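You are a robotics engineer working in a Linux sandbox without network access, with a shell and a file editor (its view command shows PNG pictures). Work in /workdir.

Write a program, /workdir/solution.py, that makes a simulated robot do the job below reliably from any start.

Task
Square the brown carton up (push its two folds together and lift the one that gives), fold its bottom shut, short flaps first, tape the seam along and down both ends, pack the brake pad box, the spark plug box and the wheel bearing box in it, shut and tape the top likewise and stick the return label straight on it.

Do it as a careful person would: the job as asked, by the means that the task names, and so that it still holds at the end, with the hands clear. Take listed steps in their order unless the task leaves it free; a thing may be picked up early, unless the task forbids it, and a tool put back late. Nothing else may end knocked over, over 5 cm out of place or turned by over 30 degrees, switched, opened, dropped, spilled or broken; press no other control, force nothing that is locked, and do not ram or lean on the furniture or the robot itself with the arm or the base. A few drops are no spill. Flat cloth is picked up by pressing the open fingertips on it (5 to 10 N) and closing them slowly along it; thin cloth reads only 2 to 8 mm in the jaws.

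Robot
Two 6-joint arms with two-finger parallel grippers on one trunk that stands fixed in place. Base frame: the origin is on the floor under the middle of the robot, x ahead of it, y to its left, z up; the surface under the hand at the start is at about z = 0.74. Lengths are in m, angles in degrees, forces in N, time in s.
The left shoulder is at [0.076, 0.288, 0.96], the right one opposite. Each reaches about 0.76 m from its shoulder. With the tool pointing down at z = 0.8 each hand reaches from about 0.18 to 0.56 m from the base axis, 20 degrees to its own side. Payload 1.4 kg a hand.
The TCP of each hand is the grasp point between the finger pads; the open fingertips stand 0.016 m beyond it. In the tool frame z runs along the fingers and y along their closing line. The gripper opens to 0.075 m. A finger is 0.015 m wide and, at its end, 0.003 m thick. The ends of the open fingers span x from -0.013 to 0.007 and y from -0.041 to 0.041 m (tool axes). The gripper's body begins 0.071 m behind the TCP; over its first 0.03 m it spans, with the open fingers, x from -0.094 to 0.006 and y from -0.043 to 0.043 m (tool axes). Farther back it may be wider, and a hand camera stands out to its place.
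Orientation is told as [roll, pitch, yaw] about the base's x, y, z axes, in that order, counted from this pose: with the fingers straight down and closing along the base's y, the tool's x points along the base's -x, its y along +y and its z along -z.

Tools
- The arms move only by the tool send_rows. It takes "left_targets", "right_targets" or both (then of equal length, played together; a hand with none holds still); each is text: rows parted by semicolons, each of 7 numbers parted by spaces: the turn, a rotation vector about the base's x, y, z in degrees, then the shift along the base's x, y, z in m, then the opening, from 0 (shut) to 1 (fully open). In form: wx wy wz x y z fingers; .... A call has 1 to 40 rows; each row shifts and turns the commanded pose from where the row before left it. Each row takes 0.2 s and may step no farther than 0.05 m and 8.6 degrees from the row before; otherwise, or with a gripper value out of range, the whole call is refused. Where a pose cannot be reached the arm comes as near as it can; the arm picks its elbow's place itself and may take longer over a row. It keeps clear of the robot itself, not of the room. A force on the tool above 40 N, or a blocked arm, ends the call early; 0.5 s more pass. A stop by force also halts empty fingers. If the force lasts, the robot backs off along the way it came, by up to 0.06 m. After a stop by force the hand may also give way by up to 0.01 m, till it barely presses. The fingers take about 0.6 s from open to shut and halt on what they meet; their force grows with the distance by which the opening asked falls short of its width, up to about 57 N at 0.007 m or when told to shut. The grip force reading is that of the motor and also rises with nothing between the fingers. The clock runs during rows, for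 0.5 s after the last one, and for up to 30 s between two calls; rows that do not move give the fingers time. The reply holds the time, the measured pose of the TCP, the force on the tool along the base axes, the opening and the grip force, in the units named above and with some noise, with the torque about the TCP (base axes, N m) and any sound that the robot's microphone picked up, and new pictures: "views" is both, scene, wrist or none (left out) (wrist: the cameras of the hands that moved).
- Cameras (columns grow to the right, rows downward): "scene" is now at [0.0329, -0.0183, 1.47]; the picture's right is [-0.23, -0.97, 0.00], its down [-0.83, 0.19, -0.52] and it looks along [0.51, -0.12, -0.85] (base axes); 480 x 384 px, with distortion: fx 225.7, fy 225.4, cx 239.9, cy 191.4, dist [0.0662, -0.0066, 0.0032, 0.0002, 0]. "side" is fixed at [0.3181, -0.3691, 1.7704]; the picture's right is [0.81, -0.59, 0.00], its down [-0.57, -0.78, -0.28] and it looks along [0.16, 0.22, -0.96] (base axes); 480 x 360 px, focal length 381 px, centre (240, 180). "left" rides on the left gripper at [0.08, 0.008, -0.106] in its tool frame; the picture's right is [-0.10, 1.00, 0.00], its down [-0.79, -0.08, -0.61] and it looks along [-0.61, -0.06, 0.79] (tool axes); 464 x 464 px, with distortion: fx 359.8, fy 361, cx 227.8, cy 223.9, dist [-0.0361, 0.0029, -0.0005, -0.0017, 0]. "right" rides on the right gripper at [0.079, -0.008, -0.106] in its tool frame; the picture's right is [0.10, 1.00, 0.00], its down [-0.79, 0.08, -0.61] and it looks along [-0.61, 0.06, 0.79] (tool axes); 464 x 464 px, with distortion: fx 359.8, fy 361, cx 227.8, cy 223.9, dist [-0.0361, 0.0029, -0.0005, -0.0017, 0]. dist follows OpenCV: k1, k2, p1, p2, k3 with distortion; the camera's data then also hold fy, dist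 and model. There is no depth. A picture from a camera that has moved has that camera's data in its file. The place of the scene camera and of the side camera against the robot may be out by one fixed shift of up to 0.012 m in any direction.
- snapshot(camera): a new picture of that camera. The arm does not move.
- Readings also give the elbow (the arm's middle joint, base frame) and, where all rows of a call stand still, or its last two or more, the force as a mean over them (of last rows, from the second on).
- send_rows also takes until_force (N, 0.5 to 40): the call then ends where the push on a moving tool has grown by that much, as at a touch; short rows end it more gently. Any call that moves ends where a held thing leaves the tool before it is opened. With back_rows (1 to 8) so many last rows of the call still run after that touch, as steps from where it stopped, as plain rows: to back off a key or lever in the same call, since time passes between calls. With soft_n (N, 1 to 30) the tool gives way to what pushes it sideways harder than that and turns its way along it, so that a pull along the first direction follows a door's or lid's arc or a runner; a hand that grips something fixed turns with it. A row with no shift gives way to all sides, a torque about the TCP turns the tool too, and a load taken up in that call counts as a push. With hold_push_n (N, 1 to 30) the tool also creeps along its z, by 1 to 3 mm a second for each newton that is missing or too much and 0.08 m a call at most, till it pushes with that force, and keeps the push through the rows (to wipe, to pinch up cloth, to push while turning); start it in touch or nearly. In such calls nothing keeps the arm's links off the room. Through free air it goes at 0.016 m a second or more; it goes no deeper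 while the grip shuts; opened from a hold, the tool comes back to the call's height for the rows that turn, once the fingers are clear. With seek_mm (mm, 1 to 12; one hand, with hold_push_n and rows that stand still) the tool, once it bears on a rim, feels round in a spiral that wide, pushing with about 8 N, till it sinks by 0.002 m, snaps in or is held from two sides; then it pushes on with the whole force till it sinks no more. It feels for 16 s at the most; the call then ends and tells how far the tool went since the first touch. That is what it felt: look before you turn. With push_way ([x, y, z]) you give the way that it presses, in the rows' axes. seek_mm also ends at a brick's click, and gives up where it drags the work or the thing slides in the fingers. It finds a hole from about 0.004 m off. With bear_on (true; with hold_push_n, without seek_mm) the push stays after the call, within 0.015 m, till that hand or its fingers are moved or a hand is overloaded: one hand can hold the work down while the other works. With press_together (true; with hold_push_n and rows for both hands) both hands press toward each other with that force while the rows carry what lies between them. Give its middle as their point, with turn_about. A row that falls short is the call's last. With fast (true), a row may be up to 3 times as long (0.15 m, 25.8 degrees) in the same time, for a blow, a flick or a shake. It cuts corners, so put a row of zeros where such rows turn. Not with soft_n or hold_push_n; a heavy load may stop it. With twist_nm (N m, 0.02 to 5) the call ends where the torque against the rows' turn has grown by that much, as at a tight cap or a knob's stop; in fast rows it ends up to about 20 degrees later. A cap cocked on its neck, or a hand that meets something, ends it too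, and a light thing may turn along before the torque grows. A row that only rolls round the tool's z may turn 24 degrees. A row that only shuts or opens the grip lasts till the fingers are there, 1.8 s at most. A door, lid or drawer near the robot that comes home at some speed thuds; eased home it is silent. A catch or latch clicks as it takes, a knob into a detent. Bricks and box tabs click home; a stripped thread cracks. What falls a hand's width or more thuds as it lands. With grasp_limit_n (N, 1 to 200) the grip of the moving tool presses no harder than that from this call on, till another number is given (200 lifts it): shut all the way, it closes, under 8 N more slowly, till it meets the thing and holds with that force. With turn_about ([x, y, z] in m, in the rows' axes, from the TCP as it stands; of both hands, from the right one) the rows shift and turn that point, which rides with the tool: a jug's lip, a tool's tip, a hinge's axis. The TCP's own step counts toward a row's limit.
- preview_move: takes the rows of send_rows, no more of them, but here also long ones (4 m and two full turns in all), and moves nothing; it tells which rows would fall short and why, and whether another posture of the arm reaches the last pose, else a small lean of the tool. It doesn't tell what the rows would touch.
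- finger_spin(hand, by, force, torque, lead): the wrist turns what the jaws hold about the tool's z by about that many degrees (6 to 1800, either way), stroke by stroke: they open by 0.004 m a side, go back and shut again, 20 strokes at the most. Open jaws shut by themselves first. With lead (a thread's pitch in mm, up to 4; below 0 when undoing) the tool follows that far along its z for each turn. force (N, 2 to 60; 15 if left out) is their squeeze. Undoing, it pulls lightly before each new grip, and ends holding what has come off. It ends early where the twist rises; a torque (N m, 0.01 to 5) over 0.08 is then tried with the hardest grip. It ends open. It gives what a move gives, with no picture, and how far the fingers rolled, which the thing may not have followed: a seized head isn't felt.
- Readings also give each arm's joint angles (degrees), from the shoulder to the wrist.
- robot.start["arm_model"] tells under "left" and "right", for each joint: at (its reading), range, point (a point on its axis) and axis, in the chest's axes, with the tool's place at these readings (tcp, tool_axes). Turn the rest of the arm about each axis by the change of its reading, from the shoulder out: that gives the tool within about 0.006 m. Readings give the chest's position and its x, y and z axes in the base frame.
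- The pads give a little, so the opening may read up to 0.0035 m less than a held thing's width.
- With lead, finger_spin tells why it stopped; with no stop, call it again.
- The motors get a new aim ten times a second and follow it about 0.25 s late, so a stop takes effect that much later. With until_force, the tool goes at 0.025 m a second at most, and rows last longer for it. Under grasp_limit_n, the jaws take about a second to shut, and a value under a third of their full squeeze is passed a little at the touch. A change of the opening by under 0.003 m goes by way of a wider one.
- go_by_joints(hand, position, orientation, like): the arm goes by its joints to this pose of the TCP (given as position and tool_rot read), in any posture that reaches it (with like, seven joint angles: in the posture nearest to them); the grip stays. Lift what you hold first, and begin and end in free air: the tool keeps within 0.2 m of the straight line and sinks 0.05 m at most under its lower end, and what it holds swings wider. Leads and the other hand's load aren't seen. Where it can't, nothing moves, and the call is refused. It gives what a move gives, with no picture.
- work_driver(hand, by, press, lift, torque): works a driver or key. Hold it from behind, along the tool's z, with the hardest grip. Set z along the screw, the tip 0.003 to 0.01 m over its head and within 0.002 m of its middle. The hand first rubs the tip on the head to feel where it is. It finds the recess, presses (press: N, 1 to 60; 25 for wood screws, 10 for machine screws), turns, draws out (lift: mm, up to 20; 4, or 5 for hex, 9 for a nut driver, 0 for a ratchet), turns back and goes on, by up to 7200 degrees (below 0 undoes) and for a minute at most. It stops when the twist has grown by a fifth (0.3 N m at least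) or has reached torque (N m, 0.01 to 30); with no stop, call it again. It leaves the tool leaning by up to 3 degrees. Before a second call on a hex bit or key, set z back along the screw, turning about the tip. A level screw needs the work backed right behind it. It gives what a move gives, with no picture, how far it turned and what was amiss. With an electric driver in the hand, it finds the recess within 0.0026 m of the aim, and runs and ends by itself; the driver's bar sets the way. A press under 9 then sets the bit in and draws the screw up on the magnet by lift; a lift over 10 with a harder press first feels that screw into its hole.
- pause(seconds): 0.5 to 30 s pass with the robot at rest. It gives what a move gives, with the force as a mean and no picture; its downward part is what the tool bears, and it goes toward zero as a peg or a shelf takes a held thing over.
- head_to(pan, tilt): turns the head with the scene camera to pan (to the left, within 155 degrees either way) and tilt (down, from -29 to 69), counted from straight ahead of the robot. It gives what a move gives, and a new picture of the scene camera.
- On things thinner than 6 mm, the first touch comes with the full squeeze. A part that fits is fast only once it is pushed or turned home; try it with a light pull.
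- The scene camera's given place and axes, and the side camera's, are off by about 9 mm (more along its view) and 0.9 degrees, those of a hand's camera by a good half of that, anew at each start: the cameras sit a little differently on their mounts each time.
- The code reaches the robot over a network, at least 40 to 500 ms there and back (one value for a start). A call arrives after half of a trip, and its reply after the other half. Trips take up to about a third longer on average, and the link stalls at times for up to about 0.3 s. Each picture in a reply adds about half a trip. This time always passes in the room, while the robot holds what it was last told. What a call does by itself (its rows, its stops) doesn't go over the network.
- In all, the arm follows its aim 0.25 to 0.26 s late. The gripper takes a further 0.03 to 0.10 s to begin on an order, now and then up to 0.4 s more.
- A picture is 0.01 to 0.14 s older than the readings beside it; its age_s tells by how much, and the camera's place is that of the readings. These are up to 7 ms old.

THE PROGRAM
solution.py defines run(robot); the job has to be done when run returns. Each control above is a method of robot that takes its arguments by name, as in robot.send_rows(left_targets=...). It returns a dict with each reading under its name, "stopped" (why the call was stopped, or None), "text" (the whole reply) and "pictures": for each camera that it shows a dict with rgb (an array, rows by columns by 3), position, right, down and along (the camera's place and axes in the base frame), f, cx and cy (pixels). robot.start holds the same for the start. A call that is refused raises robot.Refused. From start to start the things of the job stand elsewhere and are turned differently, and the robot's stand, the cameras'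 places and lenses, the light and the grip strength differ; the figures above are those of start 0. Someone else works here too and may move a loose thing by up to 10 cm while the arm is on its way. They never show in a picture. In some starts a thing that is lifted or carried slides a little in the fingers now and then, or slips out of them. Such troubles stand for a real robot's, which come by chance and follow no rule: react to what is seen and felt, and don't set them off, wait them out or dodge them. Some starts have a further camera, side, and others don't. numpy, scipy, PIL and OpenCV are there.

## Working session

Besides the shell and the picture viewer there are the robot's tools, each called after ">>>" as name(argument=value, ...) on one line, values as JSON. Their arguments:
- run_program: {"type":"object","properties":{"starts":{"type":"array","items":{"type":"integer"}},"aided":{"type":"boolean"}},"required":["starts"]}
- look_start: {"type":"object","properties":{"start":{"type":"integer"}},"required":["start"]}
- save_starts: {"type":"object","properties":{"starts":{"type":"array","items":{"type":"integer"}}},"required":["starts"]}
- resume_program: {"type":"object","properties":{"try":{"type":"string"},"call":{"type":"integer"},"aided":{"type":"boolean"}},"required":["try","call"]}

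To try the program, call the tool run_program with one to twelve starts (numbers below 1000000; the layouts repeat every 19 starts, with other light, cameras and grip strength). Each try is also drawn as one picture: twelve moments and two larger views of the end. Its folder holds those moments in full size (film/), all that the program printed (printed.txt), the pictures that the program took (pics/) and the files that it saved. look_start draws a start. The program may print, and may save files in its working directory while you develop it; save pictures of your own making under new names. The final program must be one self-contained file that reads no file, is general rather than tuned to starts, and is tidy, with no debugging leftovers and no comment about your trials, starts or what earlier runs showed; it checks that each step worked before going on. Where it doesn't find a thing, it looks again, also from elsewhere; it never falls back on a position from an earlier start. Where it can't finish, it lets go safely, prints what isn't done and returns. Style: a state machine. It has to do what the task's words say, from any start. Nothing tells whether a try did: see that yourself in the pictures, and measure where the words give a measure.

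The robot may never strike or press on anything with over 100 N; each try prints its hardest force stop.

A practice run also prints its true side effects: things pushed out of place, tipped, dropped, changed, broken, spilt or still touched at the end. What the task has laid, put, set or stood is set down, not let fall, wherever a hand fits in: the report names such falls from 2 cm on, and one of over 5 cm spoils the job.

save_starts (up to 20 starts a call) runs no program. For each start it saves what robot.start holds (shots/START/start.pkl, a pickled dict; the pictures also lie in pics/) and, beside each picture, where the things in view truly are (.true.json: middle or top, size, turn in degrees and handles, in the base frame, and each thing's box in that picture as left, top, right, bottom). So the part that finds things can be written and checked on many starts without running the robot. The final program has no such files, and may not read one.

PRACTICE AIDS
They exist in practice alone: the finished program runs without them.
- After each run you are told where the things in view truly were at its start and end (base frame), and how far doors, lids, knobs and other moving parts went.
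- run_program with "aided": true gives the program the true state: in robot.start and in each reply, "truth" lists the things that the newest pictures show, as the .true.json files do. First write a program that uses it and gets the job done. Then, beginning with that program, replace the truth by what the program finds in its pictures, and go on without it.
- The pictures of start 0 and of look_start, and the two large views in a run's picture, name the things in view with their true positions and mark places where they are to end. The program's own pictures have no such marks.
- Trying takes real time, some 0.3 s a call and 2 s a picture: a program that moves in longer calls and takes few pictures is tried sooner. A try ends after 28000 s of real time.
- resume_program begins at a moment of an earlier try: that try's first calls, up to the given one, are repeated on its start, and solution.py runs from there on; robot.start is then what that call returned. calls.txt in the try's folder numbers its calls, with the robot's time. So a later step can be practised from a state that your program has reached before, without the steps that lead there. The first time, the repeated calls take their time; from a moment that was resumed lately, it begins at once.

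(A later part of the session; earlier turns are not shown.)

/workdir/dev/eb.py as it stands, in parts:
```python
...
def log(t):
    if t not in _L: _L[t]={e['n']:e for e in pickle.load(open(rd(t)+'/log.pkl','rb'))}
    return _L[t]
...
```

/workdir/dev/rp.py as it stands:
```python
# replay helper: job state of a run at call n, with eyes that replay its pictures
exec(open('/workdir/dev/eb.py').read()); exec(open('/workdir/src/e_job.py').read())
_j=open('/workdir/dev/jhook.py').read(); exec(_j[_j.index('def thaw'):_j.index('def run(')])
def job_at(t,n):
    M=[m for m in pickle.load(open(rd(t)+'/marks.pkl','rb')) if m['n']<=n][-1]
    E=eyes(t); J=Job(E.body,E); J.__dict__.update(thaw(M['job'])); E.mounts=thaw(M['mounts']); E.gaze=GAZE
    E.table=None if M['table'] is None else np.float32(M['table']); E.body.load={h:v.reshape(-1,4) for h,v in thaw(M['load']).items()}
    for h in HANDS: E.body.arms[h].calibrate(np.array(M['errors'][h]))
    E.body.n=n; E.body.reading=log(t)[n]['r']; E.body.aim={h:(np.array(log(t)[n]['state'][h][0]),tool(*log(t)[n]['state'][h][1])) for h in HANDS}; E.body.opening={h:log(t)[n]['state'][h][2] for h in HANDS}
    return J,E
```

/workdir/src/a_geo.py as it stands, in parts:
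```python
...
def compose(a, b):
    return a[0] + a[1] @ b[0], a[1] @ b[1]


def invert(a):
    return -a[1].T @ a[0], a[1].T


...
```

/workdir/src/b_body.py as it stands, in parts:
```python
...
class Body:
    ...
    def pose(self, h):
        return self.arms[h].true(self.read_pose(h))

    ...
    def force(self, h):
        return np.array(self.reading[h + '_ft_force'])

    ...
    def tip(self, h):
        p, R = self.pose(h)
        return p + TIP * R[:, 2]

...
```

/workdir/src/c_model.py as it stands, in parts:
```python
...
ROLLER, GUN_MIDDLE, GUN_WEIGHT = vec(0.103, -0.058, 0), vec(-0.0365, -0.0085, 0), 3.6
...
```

View /workdir/v/a.png

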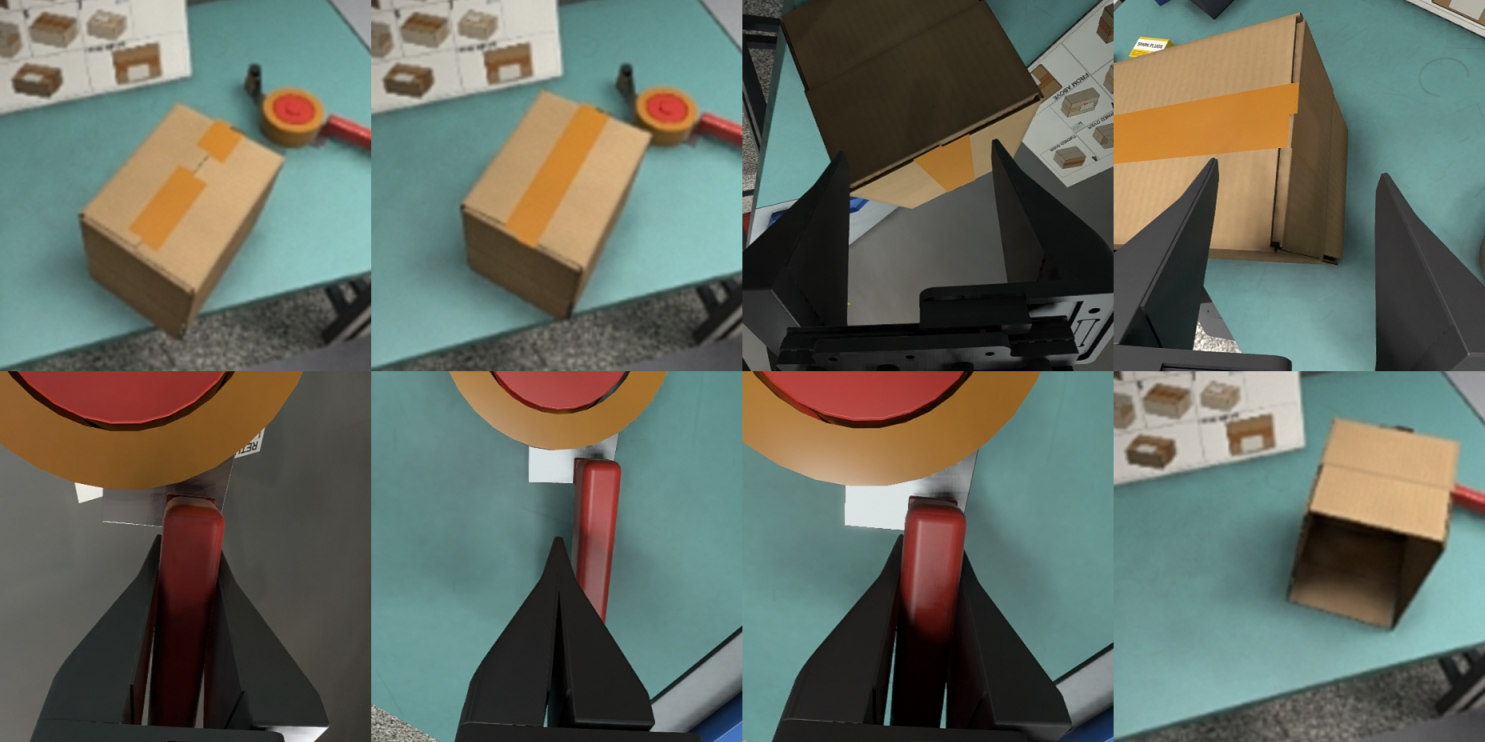

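```bash
cd /workdir && cat > dev/rl.py <<'EOF'
exec(open('/workdir/dev/rp.py').read())
t,a,b=sys.argv[1],int(sys.argv[2]),int(sys.argv[3])
J,E=job_at(t,a); K=J.carton; B=E.body
for n in range(a,b+1):
    e=log(t).get(n)
    if e is None or e['name']!='send_rows': continue
    B.reading=e['r']; g=compose(B.pose('right'),invert(J.grasp)); tx=e['r']['text']
    print(n,((K.axes.T@(g[0]+g[1]@ROLLER-K.centre)-0.053*Z)*1e3).round().astype(int),'al %.0f'%math.degrees(math.atan2(-g[1][:,0]@K.axes[:,0],-g[1][2,0])),'hub',(K.axes.T@g[1][:,2]).round(2)[[0,2]],'F',(K.axes.T@B.force('right')).round().astype(int),'L',((K.axes.T@(B.tip('left')-K.centre)-0.053*Z)*1e3).round().astype(int),(K.axes.T@B.force('left')).round().astype(int),tx.split('heard:')[1].split('\n')[0] if 'heard' in tx else '')
EOF
python3 dev/rl.py 088 277 319
```

```text
277 [-171    9  -61] al -22 hub [0.03 0.04] F [-5  0 -3] L [97  1  0] [ 6  0 18] 
278 [-173    4  -56] al -21 hub [0.02 0.01] F [-4 -1 -3] L [97  1  0] [ 6  0 17] 
279 [-170    1  -49] al -21 hub [0.02 0.  ] F [-5 -1 -3] L [97  1  0] [ 5  1 18] 
280 [-169   -1  -48] al -20 hub [ 0.01 -0.01] F [-3 -1 -3] L [97  1  0] [ 6  0 18] 
281 [-139   -3  -39] al -20 hub [-0.02 -0.03] F [-8  1 -2] L [97  1  0] [ 7  1 19]  rip
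282 [-138   -5  -42] al -20 hub [-0.   -0.03] F [-8  0 -3] L [97  1  0] [ 6  1 20] 
283 [-137   -3  -40] al -20 hub [ 0.   -0.01] F [-5  1 -7] L [97  1  0] [ 6  0 19]  rip
284 [-137   -1  -26] al -20 hub [ 0.01 -0.01] F [-5 -1 -7] L [97  1  0] [ 6  1 19] 
285 [-137   -1  -12] al -20 hub [ 0.01 -0.01] F [-5  0 -6] L [97  1  0] [ 7 -1 18]  rip
286 [-132   -5    8] al -16 hub [-0.   -0.03] F [-4 -1 -1] L [97  1  0] [ 6  0 18] 
287 [-123   -2   10] al -12 hub [-0.01 -0.02] F [-3  0 -2] L [97  1  0] [ 6 -1 18] 
288 [-122   -1   18] al -2 hub [-0.01 -0.01] F [-2  0 -2] L [97  1  0] [ 6  0 18] 
289 [-119    0   20] al 7 hub [-0.01 -0.01] F [-2 -1 -2] L [97  1  0] [ 6 -1 19] 
290 [-107    0   18] al 14 hub [-0.   -0.01] F [-2 -1 -2] L [97  1  0] [ 6  0 19] 
291 [-109    1    8] al 17 hub [ 0.01 -0.01] F [-1  0  4] L [97  1  0] [ 6  0 17]  rip
292 [-100   -1    8] al 18 hub [ 0.   -0.01] F [-3  0  3] L [97  1  0] [ 7  0 18]  rip
293 [-79  -5   9] al 18 hub [-0.01 -0.01] F [-2 -1  3] L [97  1  0] [ 6 -1 19]  rip
294 [-52  -3   9] al 16 hub [-0.01 -0.02] F [-2 -1  1] L [97  1  0] [ 6  0 19] 
295 [-34  -3   9] al 16 hub [-0.01 -0.01] F [-2 -1  3] L [97  1  0] [ 7 -1 19]  rip
296 [-33  -2   9] al 16 hub [ 0.   -0.02] F [-2  1  2] L [115   0  27] [-2  0  1] 
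297 [-32  -2   9] al 16 hub [ 0.   -0.02] F [-2 -1  3] L [ 76 -70  29] [2 1 0] 
298 [-32  -2   9] al 16 hub [ 0.   -0.02] F [-2 -1  2] L [ 70 -69  -1] [ 0  1 12] 
299 [-3  0  9] al 20 hub [-0.01 -0.01] F [-1  0  2] L [ 69 -69  -1] [ 0  1 13]  rip
300 [15 -2  9] al 27 hub [-0.01 -0.02] F [0 0 3] L [ 69 -69  -1] [ 0  1 13] 
301 [35  2  9] al 32 hub [-0.02 -0.  ] F [-1  0  1] L [ 69 -69  -1] [ 0  1 13]  rip
302 [57  2  9] al 36 hub [-0.01 -0.  ] F [-1  1  2] L [ 69 -69  -1] [ 0  0 12]  rip
303 [84 -3  8] al 41 hub [-0.01 -0.02] F [-1 -1  2] L [ 69 -69  -1] [ 1  1 13]  rip
304 [101   0   7] al 48 hub [-0.01 -0.01] F [-2 -1  2] L [ 69 -69  -1] [ 0  0 12]  rip
305 [113   0   9] al 52 hub [-0.01 -0.01] F [-2  0 -5] L [ 69 -69  -1] [ 0  0 13] 
306 [132  -2   5] al 55 hub [-0.02 -0.01] F [-2  1 -5] L [ 69 -69  -1] [ 1  1 13] 
307 [141  -4   4] al 59 hub [-0.01 -0.01] F [-2  1 -5] L [ 69 -69  -1] [ 0  0 13] 
308 [144  -6  -1] al 60 hub [-0.   -0.03] F [ 0  0 -3] L [ 69 -69  -1] [ 1  0 13] 
309 [123   6   2] al 65 hub [ 0.03 -0.01] F [ 4  1 -2] L [ 69 -69  -1] [ 0  0 12] 
310 [119   6  -1] al 66 hub [ 0.02 -0.01] F [5 0 1] L [ 68 -69  -1] [ 0 -1 12] 
311 [108   8  -3] al 70 hub [0.01 0.01] F [7 2 5] L [ 68 -69  -1] [ 0  1 12] 
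312 [109  10 -49] al 65 hub [0.02 0.01] F [ 2  0 -4] L [ 68 -69  -1] [ 0 -1 13] 
313 [110   0 -56] al 53 hub [ 0.02 -0.02] F [ 2  0 -4] L [ 68 -69  -1] [ 0  0 14] 
314 [110   1 -60] al 43 hub [-0.   -0.01] F [ 1  0 -5] L [ 68 -69  -1] [ 1  0 13] 
315 [112   1 -60] al 35 hub [-0.01 -0.02] F [ 2  0 -4] L [ 68 -69  -1] [ 1  2 12]  snap
316 [151  -6 -58] al 23 hub [-0.05 -0.03] F [ 1  0 -5] L [ 68 -69  -1] [ 0  1 13] 
317 [165  -6 -53] al 15 hub [-0.02 -0.03] F [ 0  0 -6] L [ 68 -69  -1] [ 0  1 13] 
318 [179  -3 -56] al 8 hub [-0.   -0.02] F [ 0  0 -5] L [ 68 -69  -1] [ 0 -1 13] 
319 [207  -1 -49] al 6 hub [-0.03 -0.02] F [-2  0 -6] L [ 68 -69  -1] [ 0  1 13] 
```

```bash
cd /workdir; wc src/*.py; cat src/b_body.py
```

```text
   216   1336   9447 src/a_geo.py
   257   1623  13564 src/b_body.py
   198   1461   9941 src/c_model.py
   355   2385  20511 src/d_eyes.py
   207   1513  11764 src/d_view.py
   800   5519  47694 src/e_job.py
  2033  13837 112921 total


class Trouble(Exception):
    """A step did not work."""


class NoWay(Trouble):
    """No collision-free way was found."""


TABLE = 0.74
FIXTURES = [Block(vec(0.5, 0, TABLE - 0.2), np.eye(3), vec(1, 2, 0.2)),
            Block(vec(-0.04, 0, 0.7), np.eye(3), vec(0.2, 0.42, 0.2)),
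            Block(vec(-0.04, 0, 1.2), np.eye(3), vec(0.06, 0.05, 0.3))]


class Body:
    """The robot's calls, the commanded poses that persist between them, and moves that keep clear of things."""

    def __init__(self, robot):
        self.robot = robot
        self.reading = robot.start
        self.arms = {h: Arm(robot.start['arm_model'][h], np.array(robot.start['chest position'])) for h in HANDS}
        self.aim = {h: self.pose(h) for h in HANDS}
        self.opening = {h: 1.0 for h in HANDS}
        self.load = {h: np.zeros((0, 4)) for h in HANDS}
        self.random = np.random.default_rng(0)

    def call(self, name, **arguments):
        try:
            reply = getattr(self.robot, name)(**arguments)
        except self.robot.Refused as refusal:
            raise Trouble('a call was refused: %s' % refusal)
        self.reading = {**self.reading, **reply}
        return reply

    def read_pose(self, h):
        return np.array(self.reading[h + '_position']), tool(*self.reading[h + '_tool_rot'])

    def pose(self, h):
        return self.arms[h].true(self.read_pose(h))

    def calibrate(self, h, errors):
        told = self.arms[h].told(self.aim[h])
        self.arms[h].calibrate(errors)
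        self.aim[h] = self.arms[h].true(told)

    def force(self, h):
        return np.array(self.reading[h + '_ft_force'])

    def width(self, h):
        return self.reading[h + '_opening']

    def follow(self, paths, step=0.04, swing=8.0, rest=0, **options):
        """Send the hands through lists of poses, side by side. A third entry in a pose sets the opening."""
        paths = {h: [path] if isinstance(path, tuple) else list(path) for h, path in paths.items()}
        rows, aims = {h: [] for h in paths}, {h: [] for h in paths}
        now, opening = {h: self.arms[h].told(self.aim[h]) for h in paths}, dict(self.opening)
        for i in range(max(map(len, paths.values()))):
            goals = {h: path[min(i, len(path) - 1)] for h, path in paths.items()}
            goals = {h: self.arms[h].told(self.arms[h].eased(*goal[:2])) + goal[2:] for h, goal in goals.items()}
            moves = {h: (turn_of(goals[h][1] @ now[h][1].T), goals[h][0] - now[h][0]) for h in paths}
            count = max(1, *(math.ceil(max(np.linalg.norm(w) / swing, np.linalg.norm(d) / step)) for w, d in moves.values()))
            for h, (w, d) in moves.items():
                opening[h] = goals[h][2] if len(goals[h]) > 2 else opening[h]
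                rows[h] += [np.r_[w / count, d / count, opening[h]]] * count
                aims[h] += [(now[h][0] + d * k / count, turn(w * k / count) @ now[h][1]) for k in range(1, count + 1)]
                now[h] = goals[h][:2]
        for h in paths:
            rows[h] += [np.r_[np.zeros(6), opening[h]]] * rest
            aims[h] += aims[h][-1:] * rest
        total = len(next(iter(rows.values())))
        for first in range(0, total, 40):
            last = min(first + 40, total)
            text = {h + '_targets': ';'.join(' '.join('%.6f' % v for v in row) for row in rows[h][first:last]) for h in paths}
            reply = self.call('send_rows', views='none', **text, **options)
            shortfalls = re.findall(r'short by ([\d.]+) m and ([\d.]+) degrees', reply['text'])
            cut_short = reply['stopped'] or any(float(far) > 0.005 or float(angle) > 5 for far, angle in shortfalls)
            for h in paths:
                self.aim[h] = self.pose(h) if cut_short else self.arms[h].true(aims[h][last - 1])
                self.opening[h] = rows[h][last - 1][6]
            if cut_short:
                raise Trouble('a move was cut short: %s' % (reply['stopped'] or 'out of reach'))

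    def track(self, ways, limit=15.0, gain=0.8, loads=None, **options):
        """Follow poses one by one, adding to each command what the soft arms lagged behind the one before."""
        lag = {h: np.zeros(6) for h in ways[0]} if loads is None else loads
        for way in ways:
            goal = {h: self.arms[h].angles(*way[h][:2])[0] for h in way}
            self.follow({h: (*self.arms[h].chain(goal[h] + lag[h])[:2], *way[h][2:]) for h in way}, **options)
            for h in way:
                lag[h] = lag[h] + gain * (goal[h] - self.arms[h].angles(*self.pose(h))[0])
                lag[h] *= min(1.0, limit / max(np.linalg.norm(self.force(h)), 1.0))
        return lag

    def lags(self, poses, distance):
        return any(np.linalg.norm(self.pose(h)[0] - pose[0]) > distance for h, pose in poses.items())

    def grip(self, h, opening, **options):
        self.follow({h: (*self.aim[h], opening)}, **options)

    def shift(self, moves, **options):
        self.follow({h: (self.aim[h][0] + d, self.aim[h][1]) for h, d in moves.items()}, **options)

    def hold(self, h, grasp, spheres):
        """Note that a hand holds a thing: the tool's pose and covering spheres, both in the thing's axes."""
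        origin, axes = invert(grasp)
        self.load[h] = np.c_[origin + spheres[:, :3] @ axes.T, spheres[:, 3]]

    def cover(self, h, opening=None):
        return np.vstack([hand_spheres(self.opening[h] if opening is None else opening), self.load[h]])

    def gaps(self, h, q, blocks, opening=None, other=None):
        """For joint angles q, each sphere's gap to the blocks and to the other arm, and the spheres' centres."""
        centres, radii = self.arms[h].spheres(q, self.cover(h, opening))
        gap = np.min([distance_to(centres, block) for block in blocks + FIXTURES], axis=0)
        gap[..., -2:] = 1.0
        if other is not False:
            arm = self.arms[OTHER[h]]
            spots, sizes = arm.spheres(arm.angles(*(other or self.pose(OTHER[h])))[0], self.cover(OTHER[h]))
            large = sizes > 0.0135
            large[:2] = True
            square = (centres ** 2).sum(-1)[..., None] + (spots[large] ** 2).sum(-1) - 2 * centres @ spots[large].T
            gap = np.minimum(gap, (np.sqrt(np.maximum(square, 0)) - sizes[large]).min(-1) - 0.01)
        return gap - radii, centres

    def route(self, h, start, goal, blocks, margin=0.025):
        """Joint angles along a way from start to goal that keeps off the blocks."""
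        arm = self.arms[h]
        ends = np.array([arm.angles(*start)[0], arm.angles(*goal)[0]])
        end_gaps, end_centres = self.gaps(h, ends, blocks)
        low, high = np.minimum(arm.limits[:, 0] + 0.1, ends.min(0)), np.maximum(arm.limits[:, 1] - 0.1, ends.max(0))
        low[2], low[4], high[4] = min(0.4, ends[:, 2].min()), min(-1.3, ends[:, 4].min()), max(1.3, ends[:, 4].max())

        def ways(vias, count):
            knots = np.concatenate([np.tile(ends[0], (len(vias), 1, 1)), vias, np.tile(ends[1], (len(vias), 1, 1))], 1)
            k = np.arange(1, count + 1)[:, None] / count
            return np.concatenate([knots[:, i, None] * (1 - k) + knots[:, i + 1, None] * k for i in range(3)], 1)

        def rate(vias, count=9):
            q = ways(vias, count)
            gap, centres = self.gaps(h, q, blocks)
            near = [end_gaps[i] + 0.25 * np.linalg.norm(centres - end_centres[i], axis=-1) for i in (0, 1)]
            lack = np.maximum(np.minimum(margin, np.minimum(*near)) - gap, 0).max(-1)
            length = np.linalg.norm(np.diff(q, axis=1, prepend=np.tile(ends[0], (len(q), 1, 1))) * [1, 1, 1, .5, .5, .3], axis=-1)
            return length.sum(1) + 150 * lack.max(1) + 300 * lack.mean(1), lack.max(1)

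        straight = ends[0] + vec(1 / 3, 2 / 3)[:, None] * (ends[1] - ends[0])
        best = straight
        if rate(best[None], 16)[1][0] > 0.003:
            lifts = [vec(0, -a, -b, 0, 0, 0) for a in (0.1, 0.3, 0.6) for b in (-0.3, 0, 0.25, 0.5)]
            pool = np.array([base + lift for base in (straight, ends) for lift in lifts] + [straight])
            for spread in (0.4, 0.3, 0.2, 0.15, 0.1, 0.07, 0.05, 0.03):
                pool = np.clip(pool, low, high)
                elite = pool[np.argsort(rate(pool)[0])[:4]]
                best = elite[0]
                if spread < 0.15 and rate(best[None], 16)[1][0] < 0.003:
                    break
                noise = self.random.normal(0, spread, (36, 2, 6)) * (self.random.random((36, 2, 6)) < 0.5)
                pool = np.concatenate([elite, np.repeat(elite, 9, 0) + noise])
            if rate(best[None], 16)[1][0] > 0.7 * margin:
                raise NoWay('no free way for the %s hand' % h)
        return np.vstack([ends[0], ways(best[None], 30)[0]])

    def travel(self, h, goal, blocks, step=0.045, swing=8.0):
        """Take one hand to a pose through free air."""
        p, R = self.arms[h].chain(self.route(h, self.aim[h], goal[:2], blocks))[:2]
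        cost = np.maximum(np.linalg.norm(np.diff(p, axis=0), axis=1) / step,
                          np.linalg.norm(turn_of(R[1:] @ R[:-1].transpose(0, 2, 1)), axis=1) / swing)
        marks, spent = [], 0
        for i, c in enumerate(cost):
            if spent + c > 1:
                marks.append(i)
                spent = 0
            spent += c
        self.follow({h: [(p[i], R[i]) for i in marks] + [goal]}, step=step * 1.02, swing=swing * 1.02)

    def climb(self, h, pose, blocks, height, opening):
        """Poses that lead up out of a narrow place, each with the most room that is to be had near the one below."""
        arm, way = self.arms[h], [pose]
        while way[-1][0][2] < height:
            change = np.zeros(6)
            for spread in (1, 0.6, 0.3, 0.15):
                trials = np.vstack([change, change + self.random.normal(0, spread, (100, 6)) * (1, 1, 0, 1, 1, 1)])
                p, R = way[-1][0] + 0.03 * Z + 0.008 * trials[:, :3], turn(4 * trials[:, 3:]) @ way[-1][1]
                gap = self.gaps(h, arm.angles(p, R)[0], blocks, opening, False)[0].min(-1)
                merit = np.minimum(gap, 0.025) + 0.003 * np.minimum(arm.room(p, R) - 6, 0) - 0.001 * (trials ** 2).sum(1)
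                change = trials[np.argmax(merit)]
            way.append((p[np.argmax(merit)], R[np.argmax(merit)]))
        return way

    def back_out(self, h, blocks):
        """Draw a hand that is near to things back along its fingers, and up into free air."""
        p, R = self.aim[h]
        if self.gaps(h, self.arms[h].angles(p, R)[0], blocks, None, False)[0].min() < 0.015:
            start = p + 0.015 * Z - 0.03 * R[:, 2], R
            self.follow({h: self.climb(h, start, blocks, min(start[0][2] + 0.12, TABLE + 0.3), None)}, step=0.012, swing=4)

    def settle(self, h):
        """Make the robot's commanded pose the one that is noted here, for stops can part the two."""
        p, R = self.arms[h].told(self.aim[h])
        self.call('go_by_joints', hand=h, position=p.tolist(), orientation=Rotation.from_matrix(R @ DOWN).as_euler('xyz', degrees=True).tolist())

    def worth(self, h, p, R, scenes, opening=None, others=None, margin=0.015, touching=True):
        """How good each way (first axis) through poses (second axis) is: 1 for ample room, below 0 for none.

        scenes holds the blocks at each pose. Fingers that are touching need less room toward their tips.
        """
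        room = self.arms[h].room(p, R).min(-1)
        worth = np.minimum(room / 10, 1.0) - 5 * (room < 2)
        able = np.nonzero(room >= 2)[0]
        for k, blocks in enumerate(scenes if len(able) else []):
            q = self.arms[h].angles(p[able, k], R[able, k])[0]
            gap = self.gaps(h, q, blocks, opening, others[k] if others else False)[0]
            need = np.full(gap.shape[-1], margin)
            if touching:
                gap[:, :4] = 1.0
                need[4:26] = np.minimum(margin, 0.15 * (TIP - hand_spheres(0)[4:26, 2]))
            worth[able] = np.minimum(worth[able], (gap / need).min(-1))
        return worth

    def bearing(self, h, tip, R, force):
        """The command under which the fingertips rest at tip and exert that force."""
        return self.arms[h].pushing(behind(tip, R), R, [(tip, force)])

    def tip(self, h):
        p, R = self.pose(h)
        return p + TIP * R[:, 2]

    def bring(self, goals, blocks):
        """Take the hands to their poses one after the other, setting the opening first."""
        for order in (list(goals), list(goals)[::-1]):
            try:
                for h in order:
                    if len(goals[h]) > 2 and abs(goals[h][2] - self.opening[h]) > 0.01:
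                        self.opening[h] = goals[h][2]
                    if np.linalg.norm(goals[h][0] - self.aim[h][0]) + np.abs(goals[h][1] - self.aim[h][1]).sum() > 1e-3:
                        self.travel(h, goals[h], blocks)
                return
            except NoWay as trouble:
                failure = trouble
        raise failure


def side_by_side(ways):
    """A list of poses for each hand, from a list of moments that each hold a pose for each hand."""
    return {h: [way[h] for way in ways] for h in ways[0]}


def leaning(toward, tilt, spin=0):
    return leanings([tilt], [toward], [spin])[0]


def leanings(tilts, headings, spins):
    """Tool axes for each tilt from straight down, toward each heading, with each spin about the fingers."""
    grid = np.array(np.meshgrid(headings, tilts, spins, indexing='ij')).reshape(3, -1).T
    return Rotation.from_euler('ZYZ', grid * [1, -1, 1], degrees=True).as_matrix() @ DOWN
```

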